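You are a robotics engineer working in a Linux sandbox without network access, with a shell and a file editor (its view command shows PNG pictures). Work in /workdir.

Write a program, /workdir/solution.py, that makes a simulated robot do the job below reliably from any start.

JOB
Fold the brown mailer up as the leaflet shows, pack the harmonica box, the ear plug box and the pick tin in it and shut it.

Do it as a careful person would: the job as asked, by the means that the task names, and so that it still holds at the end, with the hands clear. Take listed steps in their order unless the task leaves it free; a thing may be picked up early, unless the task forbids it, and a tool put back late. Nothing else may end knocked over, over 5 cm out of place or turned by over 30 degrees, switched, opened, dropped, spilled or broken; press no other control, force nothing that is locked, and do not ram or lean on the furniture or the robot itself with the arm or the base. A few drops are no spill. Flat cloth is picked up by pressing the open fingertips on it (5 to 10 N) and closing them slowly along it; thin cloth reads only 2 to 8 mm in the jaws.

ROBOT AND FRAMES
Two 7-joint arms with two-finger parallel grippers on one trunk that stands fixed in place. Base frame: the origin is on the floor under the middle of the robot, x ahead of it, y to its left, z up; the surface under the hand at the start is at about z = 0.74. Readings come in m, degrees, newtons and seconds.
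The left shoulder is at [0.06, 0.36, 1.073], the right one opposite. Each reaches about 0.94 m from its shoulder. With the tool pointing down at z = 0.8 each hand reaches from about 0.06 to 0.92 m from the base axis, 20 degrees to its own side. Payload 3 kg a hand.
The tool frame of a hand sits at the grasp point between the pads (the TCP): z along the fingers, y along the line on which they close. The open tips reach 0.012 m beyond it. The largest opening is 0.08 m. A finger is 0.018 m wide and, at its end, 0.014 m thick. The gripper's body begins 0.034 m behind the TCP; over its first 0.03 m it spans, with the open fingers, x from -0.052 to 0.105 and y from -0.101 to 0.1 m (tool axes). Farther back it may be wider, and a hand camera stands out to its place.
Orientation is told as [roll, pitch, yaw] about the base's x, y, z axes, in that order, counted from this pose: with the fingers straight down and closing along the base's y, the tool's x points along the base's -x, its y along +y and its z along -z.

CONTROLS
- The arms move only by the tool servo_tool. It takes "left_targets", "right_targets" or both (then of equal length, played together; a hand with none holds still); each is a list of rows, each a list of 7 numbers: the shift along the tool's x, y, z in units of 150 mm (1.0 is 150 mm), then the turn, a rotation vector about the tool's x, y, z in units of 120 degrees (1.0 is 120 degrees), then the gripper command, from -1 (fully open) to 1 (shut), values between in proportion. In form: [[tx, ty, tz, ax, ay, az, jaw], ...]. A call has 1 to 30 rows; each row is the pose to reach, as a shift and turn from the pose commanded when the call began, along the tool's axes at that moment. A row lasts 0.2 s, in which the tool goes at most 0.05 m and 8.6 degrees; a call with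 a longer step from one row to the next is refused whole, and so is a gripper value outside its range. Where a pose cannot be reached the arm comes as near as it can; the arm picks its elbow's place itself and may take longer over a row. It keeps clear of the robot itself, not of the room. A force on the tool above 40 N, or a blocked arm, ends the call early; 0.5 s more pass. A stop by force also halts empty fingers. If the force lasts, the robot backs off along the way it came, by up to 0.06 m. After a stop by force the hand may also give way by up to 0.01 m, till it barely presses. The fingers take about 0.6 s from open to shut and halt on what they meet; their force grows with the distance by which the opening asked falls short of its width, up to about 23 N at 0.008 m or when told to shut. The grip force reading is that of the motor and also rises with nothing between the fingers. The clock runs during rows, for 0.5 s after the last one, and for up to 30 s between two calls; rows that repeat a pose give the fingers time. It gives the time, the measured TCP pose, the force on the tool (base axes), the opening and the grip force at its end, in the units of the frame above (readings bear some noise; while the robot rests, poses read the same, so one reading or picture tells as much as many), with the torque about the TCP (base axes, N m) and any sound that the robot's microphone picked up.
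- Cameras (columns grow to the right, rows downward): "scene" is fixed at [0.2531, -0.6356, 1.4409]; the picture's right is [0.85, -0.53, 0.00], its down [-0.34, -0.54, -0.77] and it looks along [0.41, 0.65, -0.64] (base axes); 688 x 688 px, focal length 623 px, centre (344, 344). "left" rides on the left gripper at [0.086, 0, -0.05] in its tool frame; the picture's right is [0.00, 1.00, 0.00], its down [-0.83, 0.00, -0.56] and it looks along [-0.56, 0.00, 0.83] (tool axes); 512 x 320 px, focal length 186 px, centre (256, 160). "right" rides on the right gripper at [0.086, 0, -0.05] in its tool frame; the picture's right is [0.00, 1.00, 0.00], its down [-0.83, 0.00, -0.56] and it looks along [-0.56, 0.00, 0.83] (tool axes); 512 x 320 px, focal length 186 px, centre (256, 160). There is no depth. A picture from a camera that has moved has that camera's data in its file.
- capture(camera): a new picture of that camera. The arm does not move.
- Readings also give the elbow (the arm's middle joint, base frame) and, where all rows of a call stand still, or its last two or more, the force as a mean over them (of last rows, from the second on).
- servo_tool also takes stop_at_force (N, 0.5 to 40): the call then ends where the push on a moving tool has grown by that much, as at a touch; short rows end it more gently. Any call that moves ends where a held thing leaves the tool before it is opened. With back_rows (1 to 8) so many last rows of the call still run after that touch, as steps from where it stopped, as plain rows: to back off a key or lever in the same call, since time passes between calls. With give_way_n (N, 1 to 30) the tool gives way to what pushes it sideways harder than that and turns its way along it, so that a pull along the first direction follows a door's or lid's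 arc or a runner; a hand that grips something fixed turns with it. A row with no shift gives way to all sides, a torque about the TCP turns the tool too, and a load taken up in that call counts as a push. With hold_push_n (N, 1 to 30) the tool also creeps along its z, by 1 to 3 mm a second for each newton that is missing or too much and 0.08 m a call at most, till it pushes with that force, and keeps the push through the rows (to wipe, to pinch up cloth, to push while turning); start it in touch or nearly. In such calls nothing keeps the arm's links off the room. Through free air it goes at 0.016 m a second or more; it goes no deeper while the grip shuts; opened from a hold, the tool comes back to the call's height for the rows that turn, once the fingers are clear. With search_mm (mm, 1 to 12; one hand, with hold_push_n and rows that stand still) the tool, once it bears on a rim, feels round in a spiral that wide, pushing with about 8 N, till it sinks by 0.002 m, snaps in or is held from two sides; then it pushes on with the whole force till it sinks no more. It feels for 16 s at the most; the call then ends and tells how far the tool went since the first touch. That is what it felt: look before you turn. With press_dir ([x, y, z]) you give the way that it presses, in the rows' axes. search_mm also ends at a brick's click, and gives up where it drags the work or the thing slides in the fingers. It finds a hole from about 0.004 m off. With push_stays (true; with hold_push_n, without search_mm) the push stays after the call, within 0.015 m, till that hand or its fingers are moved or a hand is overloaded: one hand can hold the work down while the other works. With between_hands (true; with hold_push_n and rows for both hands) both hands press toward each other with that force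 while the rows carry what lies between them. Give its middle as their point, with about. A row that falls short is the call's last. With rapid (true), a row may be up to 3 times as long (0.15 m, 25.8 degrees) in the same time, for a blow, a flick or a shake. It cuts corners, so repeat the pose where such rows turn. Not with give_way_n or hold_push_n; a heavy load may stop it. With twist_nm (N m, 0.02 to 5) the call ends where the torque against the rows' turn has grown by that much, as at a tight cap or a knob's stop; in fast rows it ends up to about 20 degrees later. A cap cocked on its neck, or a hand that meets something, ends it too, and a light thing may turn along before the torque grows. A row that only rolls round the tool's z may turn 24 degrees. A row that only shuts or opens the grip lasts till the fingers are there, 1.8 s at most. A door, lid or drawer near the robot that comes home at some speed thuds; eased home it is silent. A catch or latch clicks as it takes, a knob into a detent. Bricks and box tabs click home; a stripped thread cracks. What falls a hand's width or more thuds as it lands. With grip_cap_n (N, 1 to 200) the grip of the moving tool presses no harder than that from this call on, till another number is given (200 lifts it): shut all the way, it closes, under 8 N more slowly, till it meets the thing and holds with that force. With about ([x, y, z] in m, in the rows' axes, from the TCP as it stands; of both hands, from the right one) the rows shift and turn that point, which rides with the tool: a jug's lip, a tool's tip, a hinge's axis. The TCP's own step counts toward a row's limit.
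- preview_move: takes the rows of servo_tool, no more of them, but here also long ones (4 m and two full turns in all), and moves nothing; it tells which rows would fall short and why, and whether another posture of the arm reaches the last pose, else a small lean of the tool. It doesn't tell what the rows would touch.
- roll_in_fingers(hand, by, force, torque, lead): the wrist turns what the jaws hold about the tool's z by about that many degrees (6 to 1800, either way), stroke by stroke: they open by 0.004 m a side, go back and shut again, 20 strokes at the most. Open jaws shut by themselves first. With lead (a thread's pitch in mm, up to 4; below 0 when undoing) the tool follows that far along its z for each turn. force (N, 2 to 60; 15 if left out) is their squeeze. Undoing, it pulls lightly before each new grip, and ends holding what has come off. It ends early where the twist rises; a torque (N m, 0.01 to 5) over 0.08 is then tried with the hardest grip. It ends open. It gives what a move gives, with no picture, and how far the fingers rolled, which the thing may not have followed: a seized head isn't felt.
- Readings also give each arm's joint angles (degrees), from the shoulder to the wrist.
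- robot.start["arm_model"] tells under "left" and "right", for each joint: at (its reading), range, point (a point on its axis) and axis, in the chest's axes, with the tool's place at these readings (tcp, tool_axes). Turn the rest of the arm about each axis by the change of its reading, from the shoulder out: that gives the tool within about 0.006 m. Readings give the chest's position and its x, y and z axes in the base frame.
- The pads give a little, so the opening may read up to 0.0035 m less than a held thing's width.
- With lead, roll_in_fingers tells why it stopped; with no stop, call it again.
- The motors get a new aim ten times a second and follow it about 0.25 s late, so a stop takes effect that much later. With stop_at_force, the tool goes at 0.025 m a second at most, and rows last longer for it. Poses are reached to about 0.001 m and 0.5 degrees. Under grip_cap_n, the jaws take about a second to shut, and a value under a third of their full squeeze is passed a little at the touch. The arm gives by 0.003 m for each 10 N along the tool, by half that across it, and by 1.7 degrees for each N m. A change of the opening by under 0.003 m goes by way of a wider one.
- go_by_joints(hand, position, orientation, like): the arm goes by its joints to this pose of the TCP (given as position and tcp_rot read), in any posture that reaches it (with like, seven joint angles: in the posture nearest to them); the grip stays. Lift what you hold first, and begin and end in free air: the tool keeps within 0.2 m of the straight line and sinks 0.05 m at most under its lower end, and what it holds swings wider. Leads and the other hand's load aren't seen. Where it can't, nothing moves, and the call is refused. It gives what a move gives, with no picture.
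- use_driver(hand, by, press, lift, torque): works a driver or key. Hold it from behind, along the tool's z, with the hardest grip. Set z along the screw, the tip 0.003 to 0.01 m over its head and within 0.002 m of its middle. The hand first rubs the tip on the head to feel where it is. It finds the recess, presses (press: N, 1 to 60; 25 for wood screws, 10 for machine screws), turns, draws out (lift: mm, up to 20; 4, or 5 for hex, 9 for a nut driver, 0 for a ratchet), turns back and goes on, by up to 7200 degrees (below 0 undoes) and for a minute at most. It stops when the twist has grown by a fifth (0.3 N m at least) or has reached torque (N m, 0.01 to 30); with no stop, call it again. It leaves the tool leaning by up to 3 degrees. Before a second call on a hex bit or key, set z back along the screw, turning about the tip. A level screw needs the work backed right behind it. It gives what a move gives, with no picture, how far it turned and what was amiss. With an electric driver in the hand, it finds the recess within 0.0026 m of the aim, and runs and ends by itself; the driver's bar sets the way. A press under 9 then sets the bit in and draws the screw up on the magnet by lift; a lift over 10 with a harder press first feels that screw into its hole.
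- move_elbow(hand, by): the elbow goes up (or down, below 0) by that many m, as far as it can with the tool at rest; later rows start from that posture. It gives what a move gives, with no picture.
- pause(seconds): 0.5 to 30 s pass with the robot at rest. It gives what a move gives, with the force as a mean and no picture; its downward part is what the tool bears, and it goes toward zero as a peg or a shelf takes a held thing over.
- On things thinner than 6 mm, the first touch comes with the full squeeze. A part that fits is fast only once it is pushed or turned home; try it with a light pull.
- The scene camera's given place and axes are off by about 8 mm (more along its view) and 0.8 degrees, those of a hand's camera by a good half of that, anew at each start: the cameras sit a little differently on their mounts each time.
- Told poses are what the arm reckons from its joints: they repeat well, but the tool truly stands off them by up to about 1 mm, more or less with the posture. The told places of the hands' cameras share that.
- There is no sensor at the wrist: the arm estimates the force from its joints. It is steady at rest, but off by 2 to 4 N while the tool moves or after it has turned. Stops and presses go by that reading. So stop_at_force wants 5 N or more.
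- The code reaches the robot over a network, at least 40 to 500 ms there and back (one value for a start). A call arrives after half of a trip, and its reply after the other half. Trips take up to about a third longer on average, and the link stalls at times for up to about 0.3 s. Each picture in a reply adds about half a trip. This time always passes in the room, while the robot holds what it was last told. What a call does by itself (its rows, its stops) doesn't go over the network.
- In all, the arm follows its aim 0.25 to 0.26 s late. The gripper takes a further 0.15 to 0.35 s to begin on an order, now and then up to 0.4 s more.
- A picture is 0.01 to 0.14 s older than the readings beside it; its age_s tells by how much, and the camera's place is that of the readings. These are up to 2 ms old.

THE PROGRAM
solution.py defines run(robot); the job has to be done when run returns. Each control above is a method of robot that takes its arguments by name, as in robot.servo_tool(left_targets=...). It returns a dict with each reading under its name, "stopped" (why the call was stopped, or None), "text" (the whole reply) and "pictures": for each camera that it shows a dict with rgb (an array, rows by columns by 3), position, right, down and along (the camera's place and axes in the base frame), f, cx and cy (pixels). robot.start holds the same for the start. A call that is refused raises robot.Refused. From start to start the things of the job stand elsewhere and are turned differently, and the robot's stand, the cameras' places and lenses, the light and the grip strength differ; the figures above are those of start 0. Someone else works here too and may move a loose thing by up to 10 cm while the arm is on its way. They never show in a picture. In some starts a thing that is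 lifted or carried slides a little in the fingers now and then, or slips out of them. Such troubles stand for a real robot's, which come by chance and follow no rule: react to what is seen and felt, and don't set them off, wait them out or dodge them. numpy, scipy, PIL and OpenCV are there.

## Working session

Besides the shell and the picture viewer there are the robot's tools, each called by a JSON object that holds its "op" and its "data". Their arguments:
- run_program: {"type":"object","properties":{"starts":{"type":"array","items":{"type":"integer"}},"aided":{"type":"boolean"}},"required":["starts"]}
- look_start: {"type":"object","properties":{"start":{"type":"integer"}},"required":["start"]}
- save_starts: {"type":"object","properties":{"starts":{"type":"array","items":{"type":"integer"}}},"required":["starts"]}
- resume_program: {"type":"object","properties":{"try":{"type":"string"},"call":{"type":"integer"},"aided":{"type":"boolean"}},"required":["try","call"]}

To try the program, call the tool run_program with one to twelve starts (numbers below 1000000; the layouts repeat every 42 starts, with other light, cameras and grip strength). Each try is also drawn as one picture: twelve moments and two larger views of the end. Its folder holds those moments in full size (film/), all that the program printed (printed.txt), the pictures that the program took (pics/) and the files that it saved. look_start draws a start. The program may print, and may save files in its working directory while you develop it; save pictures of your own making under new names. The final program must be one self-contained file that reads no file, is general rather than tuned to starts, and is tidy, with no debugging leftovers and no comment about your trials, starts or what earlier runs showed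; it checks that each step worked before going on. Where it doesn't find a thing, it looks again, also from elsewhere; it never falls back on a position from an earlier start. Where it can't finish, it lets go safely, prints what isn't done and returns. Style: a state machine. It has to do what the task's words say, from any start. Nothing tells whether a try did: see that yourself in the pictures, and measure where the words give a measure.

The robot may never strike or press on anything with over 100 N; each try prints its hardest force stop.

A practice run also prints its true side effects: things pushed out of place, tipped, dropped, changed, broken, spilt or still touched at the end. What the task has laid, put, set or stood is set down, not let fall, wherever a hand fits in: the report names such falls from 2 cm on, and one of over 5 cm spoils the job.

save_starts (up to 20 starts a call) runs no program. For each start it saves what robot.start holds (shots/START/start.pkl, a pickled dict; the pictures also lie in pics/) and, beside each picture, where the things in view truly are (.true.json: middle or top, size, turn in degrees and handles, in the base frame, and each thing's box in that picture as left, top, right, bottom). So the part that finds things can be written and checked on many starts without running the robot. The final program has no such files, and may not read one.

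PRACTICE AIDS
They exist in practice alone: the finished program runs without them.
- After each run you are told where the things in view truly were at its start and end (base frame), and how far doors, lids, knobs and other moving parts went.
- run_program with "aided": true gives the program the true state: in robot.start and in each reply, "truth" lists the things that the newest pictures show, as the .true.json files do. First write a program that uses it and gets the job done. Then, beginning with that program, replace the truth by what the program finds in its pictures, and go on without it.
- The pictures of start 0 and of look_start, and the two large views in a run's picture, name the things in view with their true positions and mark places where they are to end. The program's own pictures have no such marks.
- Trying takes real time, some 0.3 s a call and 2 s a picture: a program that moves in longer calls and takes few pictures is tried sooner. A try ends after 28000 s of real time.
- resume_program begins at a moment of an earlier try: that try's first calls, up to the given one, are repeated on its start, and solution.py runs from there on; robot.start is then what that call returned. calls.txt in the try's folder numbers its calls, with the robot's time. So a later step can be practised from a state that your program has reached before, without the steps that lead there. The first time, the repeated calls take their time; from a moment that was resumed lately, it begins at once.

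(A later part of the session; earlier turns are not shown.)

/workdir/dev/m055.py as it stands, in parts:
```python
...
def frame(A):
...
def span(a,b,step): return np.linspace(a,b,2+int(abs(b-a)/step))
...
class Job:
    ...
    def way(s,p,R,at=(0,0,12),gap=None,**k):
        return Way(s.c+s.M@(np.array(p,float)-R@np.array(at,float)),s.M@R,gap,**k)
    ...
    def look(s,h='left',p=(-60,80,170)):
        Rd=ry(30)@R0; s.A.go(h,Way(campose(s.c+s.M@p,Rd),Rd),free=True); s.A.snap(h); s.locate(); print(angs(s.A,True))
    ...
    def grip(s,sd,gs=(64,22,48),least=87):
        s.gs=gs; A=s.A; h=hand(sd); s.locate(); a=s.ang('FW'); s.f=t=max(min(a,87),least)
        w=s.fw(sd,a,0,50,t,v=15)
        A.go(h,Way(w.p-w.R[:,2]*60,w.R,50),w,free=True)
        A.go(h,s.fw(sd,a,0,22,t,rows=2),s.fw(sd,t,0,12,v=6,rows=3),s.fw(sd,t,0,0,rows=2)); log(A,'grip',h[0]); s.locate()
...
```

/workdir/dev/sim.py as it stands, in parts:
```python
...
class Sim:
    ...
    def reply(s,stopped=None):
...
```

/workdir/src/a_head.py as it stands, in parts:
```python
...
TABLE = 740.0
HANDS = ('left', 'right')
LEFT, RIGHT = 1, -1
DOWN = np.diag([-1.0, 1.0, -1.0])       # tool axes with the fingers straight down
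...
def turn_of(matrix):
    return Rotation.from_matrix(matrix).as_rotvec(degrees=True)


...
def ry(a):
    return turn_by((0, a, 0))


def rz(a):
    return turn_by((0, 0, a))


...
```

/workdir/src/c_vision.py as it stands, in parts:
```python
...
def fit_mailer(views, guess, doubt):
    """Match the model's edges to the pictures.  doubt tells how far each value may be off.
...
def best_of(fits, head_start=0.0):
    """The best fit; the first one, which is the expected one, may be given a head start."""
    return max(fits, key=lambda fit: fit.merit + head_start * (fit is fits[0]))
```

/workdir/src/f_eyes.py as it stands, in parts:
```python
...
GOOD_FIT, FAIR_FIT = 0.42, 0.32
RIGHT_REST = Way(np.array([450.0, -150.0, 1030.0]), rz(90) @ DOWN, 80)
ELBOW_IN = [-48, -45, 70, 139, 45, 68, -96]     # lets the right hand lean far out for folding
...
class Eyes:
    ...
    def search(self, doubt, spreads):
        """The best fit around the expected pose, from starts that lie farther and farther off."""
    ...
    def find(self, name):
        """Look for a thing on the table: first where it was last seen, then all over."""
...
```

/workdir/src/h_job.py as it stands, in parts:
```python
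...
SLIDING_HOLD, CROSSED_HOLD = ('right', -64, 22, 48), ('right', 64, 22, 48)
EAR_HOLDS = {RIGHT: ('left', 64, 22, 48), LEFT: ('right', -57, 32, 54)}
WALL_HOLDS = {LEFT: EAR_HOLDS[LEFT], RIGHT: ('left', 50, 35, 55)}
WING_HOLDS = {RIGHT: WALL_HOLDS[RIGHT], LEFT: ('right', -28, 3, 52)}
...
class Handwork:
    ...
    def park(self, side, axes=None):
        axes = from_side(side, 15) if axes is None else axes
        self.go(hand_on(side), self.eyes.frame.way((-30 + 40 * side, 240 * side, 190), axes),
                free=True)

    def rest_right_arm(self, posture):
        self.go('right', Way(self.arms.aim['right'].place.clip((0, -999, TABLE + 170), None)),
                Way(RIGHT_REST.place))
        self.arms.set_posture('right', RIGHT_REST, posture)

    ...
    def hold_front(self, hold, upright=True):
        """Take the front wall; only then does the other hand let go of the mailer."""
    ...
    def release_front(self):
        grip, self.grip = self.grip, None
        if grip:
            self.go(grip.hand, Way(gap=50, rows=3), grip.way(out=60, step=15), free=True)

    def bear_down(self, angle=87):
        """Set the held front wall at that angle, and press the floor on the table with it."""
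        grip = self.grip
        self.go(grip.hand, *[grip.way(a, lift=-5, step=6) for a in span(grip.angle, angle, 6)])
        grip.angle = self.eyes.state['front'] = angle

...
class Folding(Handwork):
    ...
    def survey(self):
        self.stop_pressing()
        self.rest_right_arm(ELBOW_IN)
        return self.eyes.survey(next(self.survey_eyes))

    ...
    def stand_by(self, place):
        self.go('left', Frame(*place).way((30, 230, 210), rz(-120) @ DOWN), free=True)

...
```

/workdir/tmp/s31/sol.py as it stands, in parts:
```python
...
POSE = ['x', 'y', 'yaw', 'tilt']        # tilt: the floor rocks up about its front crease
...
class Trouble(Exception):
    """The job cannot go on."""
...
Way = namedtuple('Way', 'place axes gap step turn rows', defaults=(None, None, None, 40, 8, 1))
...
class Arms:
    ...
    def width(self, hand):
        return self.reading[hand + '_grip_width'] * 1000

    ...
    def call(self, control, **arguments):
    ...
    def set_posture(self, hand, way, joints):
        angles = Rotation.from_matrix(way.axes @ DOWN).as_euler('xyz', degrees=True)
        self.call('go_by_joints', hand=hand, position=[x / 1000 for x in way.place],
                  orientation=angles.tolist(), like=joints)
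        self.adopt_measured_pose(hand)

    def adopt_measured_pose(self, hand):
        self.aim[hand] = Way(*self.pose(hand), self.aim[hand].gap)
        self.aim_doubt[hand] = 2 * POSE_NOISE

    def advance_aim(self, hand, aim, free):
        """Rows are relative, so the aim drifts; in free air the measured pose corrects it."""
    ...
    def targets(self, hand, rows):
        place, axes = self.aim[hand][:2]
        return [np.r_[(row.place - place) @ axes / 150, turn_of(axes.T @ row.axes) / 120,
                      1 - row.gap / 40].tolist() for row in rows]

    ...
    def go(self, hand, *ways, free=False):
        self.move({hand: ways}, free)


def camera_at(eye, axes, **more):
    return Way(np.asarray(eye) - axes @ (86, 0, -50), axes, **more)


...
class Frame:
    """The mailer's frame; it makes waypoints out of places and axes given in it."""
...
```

```bash
cd /workdir && cat > dev/ed.py <<'E'
def edit(f,*pairs):
    p='/workdir/src/'+[x for x in __import__('os').listdir('/workdir/src') if x.startswith(f)][0] if '/' not in f else f; s=open(p).read()
    for a,b in zip(pairs[::2],pairs[1::2]):
        if isinstance(a,tuple):
            assert s.count(a[0])==1,('start',a[0],s.count(a[0])); i=s.index(a[0]); j=s.index(a[1],i+1) if a[1] else len(s); s=s[:i]+b+s[j:]
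        else:
            assert s.count(a)==1,(a,s.count(a)); s=s.replace(a,b)
    open(p,'w').write(s)
E
dev/py - <<'E'
from ed import edit
edit('e_',
"    def view(self, hand):",'''    def limit_grip(self, hand, force):
        self.call('servo_tool', **{hand + '_targets': self.targets(hand, [self.aim[hand]])},
                  grip_cap_n=force)

    def view(self, hand):''',
("            if any(float(x) > 0.02","            if reply['stopped']"),"",
'''                    self.advance_aim(hand, part[:30][-1], free and len(part) <= 30)
''','''                    if f'{hand} hand out of reach' in reply['text']:
                        self.accept_shortfall(hand, part[:30][-1])
                    else:
                        self.advance_aim(hand, part[:30][-1], free and len(part) <= 30)
''',
"    def move(self, paths",'''    def accept_shortfall(self, hand, goal):
        self.adopt_measured_pose(hand)
        place, axes = self.pose(hand)
        if max(np.linalg.norm(goal.place - place) / 12,
               np.linalg.norm(turn_of(goal.axes @ axes.T)) / 4) > 1:
            raise Trouble('a pose is out of reach')

    def move(self, paths''')
edit('f_',
"GOOD_FIT, FAIR_FIT = 0.42, 0.32","GOOD_FIT, FAIR_FIT, POOR_FIT = 0.44, 0.38, 0.3",
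"ELBOW_UP = [29, -15, 0, 142, 0, 53, -62]\n","ELBOW_UP = [29, -15, 0, 142, 0, 53, -62]\nLEFT_ELBOW_UP = [-10, -5, 10, 142, 3, 45, -60]\n",
("    def search(","    def find("),'''    def search(self, expected, spreads):
        """Fit the mailer, from starts that lie farther and farther off.  Gives the fit's quality."""
        doubt = {name: 3 for name in ('front', 'back', 'lid', 'flap') if self.state[name]}
        doubt.update(dict.fromkeys(expected, 6), x=4, y=4, yaw=1.5)
        guess, chance = {**self.state, **expected}, np.random.default_rng(0)
        fits = [fit_mailer(self.views, guess, {**doubt, 'x': 1, 'y': 1, 'yaw': 0.8})]
        for spread in spreads:
            start = self.frame.pose + chance.uniform(-1, 1, 3) * (spread, spread, spread / 6)
            fits.append(fit_mailer(self.views, {**guess, **dict(zip(POSE, start))}, doubt))
            if best_of(fits).quality > GOOD_FIT:
                break
        return best_of(fits, head_start=15)

    def glance(self, expected, wanted=FAIR_FIT):
        """Whether the mailer is seen near its last place, with these folds about as expected."""
        self.views = [self.arms.view(hand) for hand in HANDS]
        fit = self.search(expected, np.linspace(0, 24, 7))
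        if fit.quality > wanted:
            self.state = fit.state
        return fit.quality > wanted

    def locate(self, expected=(), spare=()):
        """Find the mailer.  If a glance does not show it, the spare hands rise to see more."""
        if self.glance(dict(expected)):
            return
        for hand in spare:
            back = self.arms.aim[hand]
            self.views += self.look(**{hand: Way(back.place + (0, 0, 70))})
            self.arms.go(hand, back._replace(step=20), free=True)
        fit = self.search(dict(expected), np.linspace(0, 1, 120) ** 0.5 * 110)
        if fit.quality < POOR_FIT:
            raise Trouble('the mailer is not to be seen')
        self.state = fit.state

    def angle_of(self, panel, least):
        """The angle of a fold in the last pictures; it may have sprung back as far as least."""
        fits = [fit_mailer(self.views, {**self.state, panel: start}, {panel: 7})
                for start in span(self.state[panel], least, 20)]
        self.state[panel] = best_of(fits, head_start=4).state[panel]
        return self.state[panel]

    def measure(self, panel, expected, least, spare=()):
        self.locate({panel: expected}, spare)
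        return self.angle_of(panel, least)

''',
'''        """Fit the mailer, from starts that lie farther and farther off.  Gives the fit's quality."""''','''        """The best fit around the last pose, from starts that lie farther and farther off."""''',
'''        if fit.quality < FAIR_FIT:
            return False
        pose =''','''        if fit.quality < POOR_FIT:
            return False
        pose =''')
edit('h_',
'''        self.presser = None         # the hand that holds the blank down
''','''        self.presser = None         # the hand that holds the blank down
        self.work_place = None      # the mailer's pose for folding
''',
"190), axes),\n                free=True)","190), axes, 80),\n                free=True)",
"TABLE + 170","TABLE + 100",
("    def slide(self, poses","        grip, ways"),'''    def steady(self, hold):
        """Hold the mailer down by its front wall, back at its work place if it has strayed."""
        if self.grip:
            self.bear_down()
        self.hold_front(hold)
        if (abs(self.eyes.frame.pose - self.work_place) > (24, 24, 5)).any():
            self.park(-np.sign(self.grip.y))
            self.slide(np.linspace(self.grip.frame.pose, self.work_place, 8))
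        self.bear_down()

    def slide(self, poses, spare=()):
        """Slide the held mailer through the poses.  Tells whether it arrived."""
''',
("    def let_go(self):","class Folding"),'''    def withdraw(self, hand):
        place, axes, gap = self.arms.aim[hand][:3]
        back = place - 50 * axes[:, 2]
        self.go(hand, Way(gap=min(max(gap, self.arms.width(hand) + 10), 80), rows=3),
                Way(back, step=10), Way(np.r_[back[:2], max(back[2], TABLE + 260)], step=25))

    def let_go(self):
        """Take both hands off the work; the one that holds it goes last."""
        holder = self.grip.hand if self.grip else self.presser
        for hand in sorted(HANDS, key=lambda hand: hand == holder):
            with suppress(Trouble):
                if hand == holder:
                    self.release_front()
                self.withdraw(hand)


''',
'''        self.rest_right_arm(ELBOW_IN)
        return self.eyes.survey(next(self.survey_eyes))''','''        self.rest_right_arm(ELBOW_IN)
        lookout = camera_at(next(self.survey_eyes), ry(24) @ DOWN, gap=80)
        self.go('left', lookout)
        self.arms.set_posture('left', lookout, LEFT_ELBOW_UP)
        return self.eyes.survey()''',
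'''        self.eyes.locate(spare=['right'])
        if np.linalg.norm(self.eyes.frame.pose - frame.pose) > 12:''','''        if not self.eyes.glance({}) or np.linalg.norm(self.eyes.frame.pose - frame.pose) > 12:''',
'''        self.go('left', Frame(*place).way((30, 230, 210), rz(-120) @ DOWN), free=True)
''','''        way = Frame(*place).way((30, 230, 210), rz(-120) @ DOWN)
        self.go('left', way)
        self.arms.set_posture('left', way, LEFT_ELBOW_UP)
''',
'''        self.stand_by(room.work_place)
        self.slide(''','''        self.stand_by(room.work_place + (20, 70, 0))
        self.slide(''',
'''        self.hold_front(SLIDING_HOLD, upright=False)
        self.stand_by(''','''        self.work_place = room.work_place
        self.hold_front(SLIDING_HOLD, upright=False)
        self.stand_by(''',
"-6, -196,","-6, -222,",
"self.eyes.locate({'back': 40, 'tilt': 2})","self.eyes.glance({'back': 40, 'tilt': 2}, POOR_FIT)",
'''                frame.way((160, 240, 190), rz(-120) @ DOWN), free=True)
        self.eyes.state.update({'front': 55, 'left back ear': -35, 'right back ear': -35})
        return self.eyes.measure('back', 94, 60, ['left']) > 84''','''                frame.way((160, 240, 190), rz(-120) @ DOWN))
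        self.park(LEFT)
        self.eyes.state.update({'front': 63, 'left back ear': -19, 'right back ear': -19})
        return self.eyes.measure('back', 90, 60, ['left']) > 84''',
'''        self.hold_front(EAR_HOLDS[side])
        self.bear_down()
''','''        self.steady(EAR_HOLDS[side])
''',
'''        return self.eyes.measure(hand + ' front ear', 87, 0, [hand]) > 60''','''        self.eyes.state['back'] = 71
        return self.eyes.measure(hand + ' front ear', 87, 0, [hand]) > EAR_FOLDED''',
'''        self.eyes.state['back'] = min(self.eyes.state['back'], 82)
        return self.eyes.measure(hand + ' back ear', 85, -35, [hand]) > 60''','''        self.eyes.state['back'] = 78
        if self.eyes.measure(hand + ' back ear', 84, -20, [hand]) < EAR_FOLDED:
            return False
        return self.eyes.angle_of(hand + ' front ear', 55) > EAR_FOLDED or f'fold the {hand} front ear\'''',
"UP = (0, 0, 1)\n","EAR_FOLDED = 74         # a side wall jams on an ear that stands out farther\nUP = (0, 0, 1)\n",
'''        self.bear_down(90)
''','''        self.bear_down(90)
        self.eyes.state.update({'back': 85, hand + ' top': 9, hand + ' inner': 6,
                                hand + ' front ear': 89, hand + ' back ear': 89})
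''',
'''        self.bear_down()
        self.hold_front(WALL_HOLDS[side])
        self.bear_down()
''','''        self.steady(WALL_HOLDS[side])
''',
'''        self.bear_down()
        self.hold_front(WING_HOLDS[side])
        self.bear_down()
''','''        self.steady(WING_HOLDS[side])
''')
edit('f_','''    def survey(self, eye):''','''    def survey(self):''',"views = self.look(left=camera_at(eye, ry(24) @ DOWN, gap=80), right=RIGHT_REST)","views = [self.arms.view(hand) for hand in HANDS]")
E
grep -n "slant" src/h_job.py; grep -n -A22 "def backear\|def bear" dev/m055.py | cut -c1-220 | head -50
```

```text
341:        slant = 43 / np.tan(np.radians(self.eyes.state['back']))
349:            x += np.interp(angle, (85, 110), (0, 13.5)) - slant * np.interp(angle, (60, 100), (0, 0.7))
352:        behind = 87 + 1.2 * slant
```

```bash
cd /workdir && ls && wc -l src/* dev/*.py dev/*.sh | tail -70
```

```text
dev
pics
runs
shots
solution.py
src
start0
tmp
v
    87 src/a_head.py
   124 src/b_blank.py
   134 src/c_vision.py
    86 src/d_search.py
   214 src/e_arms.py
   114 src/f_eyes.py
    94 src/g_plan.py
   478 src/h_job.py
   210 src/i_pack.py
   124 dev/base.py
    96 dev/dbg.py
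    24 dev/e1.py
    44 dev/e10.py
    22 dev/e11.py
    27 dev/e12.py
    17 dev/e13.py
    28 dev/e14.py
    10 dev/e15.py
    10 dev/e16.py
    12 dev/e17.py
    21 dev/e18.py
    20 dev/e19.py
    35 dev/e2.py
     7 dev/e20.py
     9 dev/e21.py
    14 dev/e22.py
    21 dev/e23.py
    20 dev/e3.py
    71 dev/e4.py
    34 dev/e5.py
    12 dev/e6.py
    48 dev/e7.py
    14 dev/e8.py
    71 dev/e9.py
     8 dev/ed.py
    25 dev/fitik.py
    10 dev/hook.py
    81 dev/j.py
    12 dev/jt.py
    61 dev/k.py
    17 dev/lay.py
    17 dev/link5.py
    15 dev/lock.py
    18 dev/ls.py
   236 dev/m.py
   236 dev/m055.py
     7 dev/ov.py
     8 dev/pics.py
    54 dev/rp.py
   256 dev/sim.py
    20 dev/sumlog.py
    18 dev/sweep.py
    35 dev/sweep2.py
    35 dev/tools.py
    29 dev/vc.py
    76 dev/vsim.py
    46 dev/vt.py
     1 dev/build.sh
     1 dev/f.sh
     2 dev/g.sh
     1 dev/last.sh
     2 dev/lg.sh
     3 dev/many.sh
     1 dev/mk.sh
  3683 total
```

```bash
cd /workdir && cat src/a_head* src/b_blank* src/c_vision*
```

```text
"""Fold the brown mailer, pack the three things in it and shut it.

Lengths are in mm and angles in degrees.  The mailer's own frame lies on the table under the
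middle of its floor: X points to the lid, Y to the left.  A side is +1 (left) or -1 (right).
"""
import re
from collections import Counter, namedtuple
from contextlib import suppress
from functools import partial
from itertools import cycle

import cv2
import numpy as np
from scipy.linalg import block_diag
from scipy.optimize import least_squares
from scipy.spatial.transform import Rotation

TABLE = 740.0
HANDS = ('left', 'right')
LEFT, RIGHT = 1, -1
DOWN = np.diag([-1.0, 1.0, -1.0])       # tool axes with the fingers straight down
TIP = np.array([0.0, 0.0, 12.0])        # middle of the fingertips in the tool frame


# ---------------------------------------------------------------- geometry

def sind(a):
    return np.sin(np.radians(a))


def cosd(a):
    return np.cos(np.radians(a))


def unit(a):
    return np.array([cosd(a), sind(a)])


def wrap(a, middle=0.0, period=360.0):
    return (a - middle + period / 2) % period - period / 2 + middle


def turn_by(vector):
    return cv2.Rodrigues(np.radians(np.asarray(vector, float)))[0]


def turn_of(matrix):
    return Rotation.from_matrix(matrix).as_rotvec(degrees=True)


def rx(a):
    return turn_by((a, 0, 0))


def ry(a):
    return turn_by((0, a, 0))


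def rz(a):
    return turn_by((0, 0, a))


def span(a, b, step):
    """Values from a to b, both included, at most step apart."""
    return np.linspace(a, b, 2 + int(abs(b - a) / step))


def corners(low, high):
    return np.array([(x, y, z) for x in (low[0], high[0]) for y in (low[1], high[1])
                     for z in (low[2], high[2])], float)


def hand_on(side):
    return 'left' if side == LEFT else 'right'


def hand_boxes(gap):
    """The hand as boxes (low and high corner) in its tool frame; the first four are fingers."""
    g = gap / 2
    return np.array([
        [(-9, g, -7), (9, g + 14, 12)], [(-9, -g - 14, -7), (9, -g, 12)],
        [(-11, g + 5, -36), (11, g + 26, -7)], [(-11, -g - 26, -36), (11, -g - 5, -7)],
        [(-24, -103, -108), (24, 103, -34)],        # body
        [(-52, -16, -86), (-24, 16, -45)],          # block behind the body
        [(67, -14, -69), (105, 14, -31)],           # camera
        [(-44, -44, -290), (44, 44, -108)]], float)  # last link


# ---------------------------------------------------------------- the mailer

Panel = namedtuple('Panel', 'parent crease outline')


def both_halves(half):
    return half + [(x, -y) for x, y in half[::-1]]


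def blank_panels():
    """The flat blank.  A panel folds up by a right-handed turn about its crease."""
    panels = {
        'floor': Panel(None, None, both_halves([(-49, 88.2), (49, 88.2)])),
        'front': Panel('floor', [(-49, -84.8), (-49, 84.8)], both_halves(
            [(-111.3, 3), (-116, 9.3), (-122.1, 11), (-122.1, 84.8), (-49, 84.8)])),
        'back': Panel('floor', [(49, 84.8), (49, -84.8)],
                      both_halves([(49, 84.8), (122.1, 84.8)])),
        'lid': Panel('back', [(122.1, 77.2), (122.1, -77.2)],
                     both_halves([(122.1, 77.2), (216.6, 77.2)])),
        'flap': Panel('lid', [(216.6, 72), (216.6, -72)],
                      both_halves([(216.6, 72), (257, 72), (267, 70), (275, 65), (280, 57),
                                   (282, 47)]))}
    ear = [(52.5, 84.8), (52.5, 125), (56, 129), (104, 129), (118.4, 104), (119.5, 84.8)]
    left_side = {
        'front ear': ('front', 84.8, -119.5, -52.5, [(-x, y) for x, y in ear[::-1]]),
        'back ear': ('back', 84.8, 52.5, 119.5, ear),
        'wing': ('lid', 77.2, 126, 209, [(125.5, 77.2), (132, 100), (145.5, 121), (164.5, 140.3),
                                         (186.3, 140.3), (208.3, 77.2)]),
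        'outer': ('floor', 88.2, -49, 49,
                  [(-50.5, 88.2), (-50.5, 161.3), (50.5, 161.3), (50.5, 88.2)]),
        'top': ('outer', 161.3, -46, 46, [(-46, 161.3), (-46, 168.1), (46, 168.1), (46, 161.3)]),
        'inner': ('top', 168.1, -46, 46,
                  [(-46, 168.1), (-43, 238.8), (-11, 238.8), (-9, 242), (9, 242), (11, 238.8),
                   (43, 238.8), (46, 168.1)])}
    for side in (LEFT, RIGHT):
        for name, (parent, y, x0, x1, outline) in left_side.items():
            prefix = hand_on(side) + ' '
            panels[prefix + name] = Panel(parent if parent in panels else prefix + parent,
                                          [(x0, side * y), (x1, side * y)][::side],
                                          [(px, side * py) for px, py in outline][::side])
    return panels


PANELS = blank_panels()
NAMES = list(PANELS)
SLOTS = [[(x, side * y) for x, y in ((-11, 79.2), (11, 79.2), (11, 83.6), (-11, 83.6))][::side]
         for side in (LEFT, RIGHT)]
POSE = ['x', 'y', 'yaw', 'tilt']        # tilt: the floor rocks up about its front crease


class Blank:
    """Which panel covers each spot of the flat blank, and points along its cuts and creases."""
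    SCALE, BORDER = 4, 300

    def __init__(self):
        self.map = np.full((2 * self.SCALE * self.BORDER,) * 2, 255, np.uint8)
        loops = [(i, panel.outline) for i, panel in enumerate(PANELS.values())]
        for label, loop in loops + [(255, slot) for slot in SLOTS]:
            cells = np.round((np.array(loop)[:, ::-1] + self.BORDER) * self.SCALE)
            cv2.fillPoly(self.map, [cells.astype(np.int32)], label)
        rows = []
        for i, loop in loops + [(0, slot) for slot in SLOTS]:
            for a, b in zip(loop, loop[1:] + loop[:1]):
                for p, along in self.points_on(a, b):
                    if self.panel_at(p + 0.8 * np.array([-along[1], along[0]])) == 255:
                        rows += [(i, 0, *p, z, *along, 0) for z in (-1.5, 1.5)]
        for i, panel in list(enumerate(PANELS.values()))[1:]:
            for p, along in self.points_on(*panel.crease):
                rows += [(i, 1, *p, z, *along, 0) for z in (-1.5, 1.5)]
        rows = np.array(rows)
        self.panel, self.on_crease = rows[:, 0].astype(int), rows[:, 1] > 0
        self.points, self.along = rows[:, 2:5], rows[:, 5:]
        self.across = np.cross([0, 0, 1], self.along)

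    @staticmethod
    def points_on(a, b, step=5.0):
        a, b = np.array(a, float), np.array(b, float)
        length = np.linalg.norm(b - a)
        count = int(round(length / step))
        return [(a + (b - a) * (k + 0.5) / count, (b - a) / length) for k in range(count)]

    def panel_at(self, p):
        cell = np.clip(np.round((p + self.BORDER) * self.SCALE), 0, len(self.map) - 1).astype(int)
        return self.map[cell[..., 0], cell[..., 1]]

    @staticmethod
    def frames(state):
        """Turn and shift of each panel, from the flat blank to the base frame."""
        turns = [rz(state['yaw']) @ ry(-state['tilt'])]
        shifts = [(state['x'], state['y'], TABLE + 1.5) + 49 * (turns[0] - rz(state['yaw']))[:, 0]]
        for name in NAMES[1:]:
            parent = NAMES.index(PANELS[name].parent)
            a, b = (np.array([*end, 0.0]) for end in PANELS[name].crease)
            turns.append(turns[parent] @ turn_by(np.sign(b - a) * state[name]))
            shifts.append(shifts[parent] + (turns[parent] - turns[-1]) @ a)
        return np.array(turns), np.array(shifts)

    def edges(self, state):
        """The edge points and their directions in the base frame, and which of them are sharp."""
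        turns, shifts = self.frames(state)
        fold = np.array([0.0] + [state[name] for name in NAMES[1:]])[self.panel]
        half = np.clip(fold, -130, 130) / 2 * self.on_crease
        depth = self.points[:, 2] / np.where(self.points[:, 2] * half > 0, cosd(half), 1)
        flat = self.points + self.across * (depth * sind(half))[:, None]
        flat[:, 2] = depth * cosd(half)
        return (np.einsum('nij,nj->ni', turns[self.panel], flat) + shifts[self.panel],
                np.einsum('nij,nj->ni', turns[self.panel], self.along),
                ~self.on_crease | (abs(fold) > 25))

    def hides(self, state, eye, points):
        """Which of the points the card hides from the eye."""
        hidden = np.zeros(len(points), bool)
        for i, (turn, shift) in enumerate(zip(*self.frames(state))):
            e, p = (eye - shift) @ turn, (points - shift) @ turn
            behind = p[:, 2] * e[2] < 0
            p = p[behind]
            crossing = p + (e - p) * (p[:, 2] / (p[:, 2] - e[2]))[:, None]
            hidden[behind] |= self.panel_at(crossing[:, :2]) == i
        return hidden


BLANK = Blank()


# ---------------------------------------------------------------- seeing

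MOUNT = {hand: [f'{hand} camera {k}' for k in ('x', 'y', 'z', 'rx', 'ry', 'rz')] for hand in HANDS}
MOUNTS = MOUNT['left'] + MOUNT['right']
MOUNT_DOUBT = np.diag(np.square((3.5, 3.5, 8, 0.4, 0.4, 0.4) * 2))
# Brightness, warmth and yellowness of a log colour, each scaled to the grain of a picture.
CHANNELS = np.float32([[15, 15, 15], [80, 0, -80], [-73, 140, -67]])
Fit = namedtuple('Fit', 'merit quality state')


class View:
    """A picture from a hand camera, with the places of both hands at that moment."""

    def __init__(self, hand, picture, hands):
        self.hand, self.hands = hand, hands
        self.rgb = np.asarray(picture['rgb'])
        self.eye = np.array(picture['position']) * 1000
        self.axes = np.array([picture[k] for k in ('right', 'down', 'along')]).T
        self.focal, self.middle = picture['f'], np.array([picture['cx'], picture['cy']]) - 0.5
        self.size = np.array(self.rgb.shape[1::-1])
        self.colour = cv2.GaussianBlur(self.rgb.astype(np.float32), (0, 0), 0.6) + 8

    def camera(self, state):
        """Place and axes, corrected by what is known of the camera's mount."""
        fix = np.array([state[k] for k in MOUNT[self.hand]])
        return self.eye + self.axes @ fix[:3], self.axes @ turn_by(fix[3:])

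    def project(self, state, points):
        eye, axes = self.camera(state)
        p = (points - eye) @ axes
        return self.middle + self.focal * p[..., :2] / np.maximum(p[..., 2:], 1e-3)

    def shows(self, state, points):
        """Which of the points lie in the picture and not behind a hand."""
        eye, axes = self.camera(state)
        pixel = self.project(state, points)
        seen = ((pixel > 4) & (pixel < self.size - 5)).all(1) & ((points - eye) @ axes[:, 2] > 25)
        for hand, (tcp, tool, gap) in self.hands.items():
            e, ray = (eye - tcp) @ tool, (points[seen] - eye) @ tool + 1e-9
            boxes = hand_boxes(gap)[:4 if hand == self.hand else None] + [[-3], [3]]
            reach = (boxes[:, :, None] - e) / ray
            enter, leave = reach.min(1).max(2), reach.max(1).min(2)
            seen[seen] = ~((enter < leave) & (enter < 1) & (leave > 0)).any(0)
        return seen

    def steps_near(self, pixel, tangent, reach=30):
        """Sharp colour steps beside edge points: offsets in pixels, and strengths from 0 to 1."""
        normal = tangent[:, ::-1] * [-1, 1]
        offsets = np.arange(-reach - 2, reach + 3)
        grid = (pixel[:, None, None] + normal[:, None, None] * offsets[:, None, None]
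                + tangent[:, None, None] * np.linspace(-3, 3, 5)[:, None]).astype(np.float32)
        patch = cv2.remap(self.colour, grid.reshape(len(pixel), -1, 2), None, cv2.INTER_LINEAR,
                          borderMode=cv2.BORDER_REPLICATE).reshape(*grid.shape[:3], 3)
        line = patch.mean(2)
        level = cv2.blur(line, (7, 1))[:, 1:-1]
        across = np.linalg.norm(((line[:, 2:] - line[:, :-2]) / level) @ CHANNELS.T, axis=2)
        along = np.linalg.norm(((patch[:, 1:-1, -1] - patch[:, 1:-1, 0]) / level) @ CHANNELS.T,
                               axis=2) / 3
        before, here, after = across[:, :-2], across[:, 1:-1], across[:, 2:]
        floor = cv2.erode(across, np.ones((1, 7))) + 0.7 * along
        height = np.maximum(across - floor, 0)[:, 1:-1] * ((here > before) & (here >= after))
        shift = 0.5 * (after - before) / np.maximum(2 * here - before - after, 1e-3)
        rival = 0.3 * cv2.dilate(height, np.ones((1, 9))) + 2.0
        strength = height ** 2 / (height ** 2 + rival ** 2)
        best = np.argsort(-strength, axis=1)[:, :10]
        return (np.take_along_axis(offsets[2:-2] + np.clip(shift, -0.5, 0.5), best, 1),
                np.take_along_axis(strength, best, 1))


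def edge_evidence(views, state, keys):
    """For each edge point in view: how the keys move it, and the steps beside it."""
    points, along, sharp = BLANK.edges(state)
    nudged = [{**state, key: state[key] + 0.1} for key in keys]
    moved = [points if 'camera' in key else BLANK.edges(other)[0]
             for key, other in zip(keys, nudged)]
    parts = [(np.zeros((0, len(keys))), np.zeros((0, 10)), np.zeros((0, 10)))]
    for view in views:
        seen = sharp & view.shows(state, points)
        seen[seen] = ~BLANK.hides(state, view.camera(state)[0], points[seen])
        pixel = view.project(state, points)
        tangent = view.project(state, points + along) - pixel
        length = np.linalg.norm(tangent, axis=1, keepdims=True)
        seen &= length[:, 0] > 0.2
        if seen.any():
            pixel, tangent = pixel[seen], tangent[seen] / length[seen]
            normal = tangent[:, ::-1] * [-1, 1]
            slope = [((view.project(other, p[seen]) - pixel) * normal).sum(1) / 0.1
                     for other, p in zip(nudged, moved)]
            parts.append((np.reshape(slope, (len(keys), len(pixel))).T,
                          *view.steps_near(pixel, tangent)))
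    return [np.concatenate(part) for part in zip(*parts)]


def fit_mailer(views, guess, doubt):
    """Match the model's edges to the pictures.  doubt tells how far each value may be off.

    The cameras' mounts are refined along with them.
    """
    keys = list(doubt) + MOUNTS
    covariance = block_diag(np.diag(np.square(list(doubt.values()))), guess['mount doubt'])
    trust, prior = np.linalg.inv(covariance), np.array([guess[key] for key in keys])
    state, values = dict(guess), prior.copy()
    starts = np.random.default_rng(0).multivariate_normal(0 * prior, 1.5 * covariance, 12)
    starts[0] = 0
    for blur in (0.6, 0.2, 0.05):
        slope, offset, strength = edge_evidence(views, state, keys)
        spread = (slope @ covariance * slope).sum(1)
        results = []
        for step in starts:
            for width in blur * 0.7 ** np.arange(10):
                variance = (0.6 + width ** 2 * spread)[:, None]
                near = strength * np.exp(-0.5 * (offset - (slope @ step)[:, None]) ** 2 / variance)
                weight = 0.15 * near / (near.sum(1, keepdims=True) + 0.25) / variance
                normal = (slope.T * weight.sum(1)) @ slope + trust
                step = np.linalg.solve(normal, slope.T @ (weight * offset).sum(1)
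                                       + trust @ (prior - values))
            change = values + step - prior
            results.append((near.max(1, initial=0).sum() - change @ trust @ change, step, normal))
        _, step, normal = max(results, key=lambda result: result[0])
        values += step
        state.update(zip(keys, values))
        starts = starts[:4] * 0.4
    state['mount doubt'] = np.linalg.inv(normal)[len(doubt):, len(doubt):] + MOUNT_DOUBT / 300
    _, offset, strength = edge_evidence(views, state, [])
    backed = (strength * np.exp(-0.5 * (offset / 1.2) ** 2)).max(1, initial=0)
    return Fit((backed - 0.25).sum(), backed.sum() / (len(backed) + 20), state)


def best_of(fits, head_start=0.0):
    """The best fit; the first one, which is the expected one, may be given a head start."""
    return max(fits, key=lambda fit: fit.merit + head_start * (fit is fits[0]))
```

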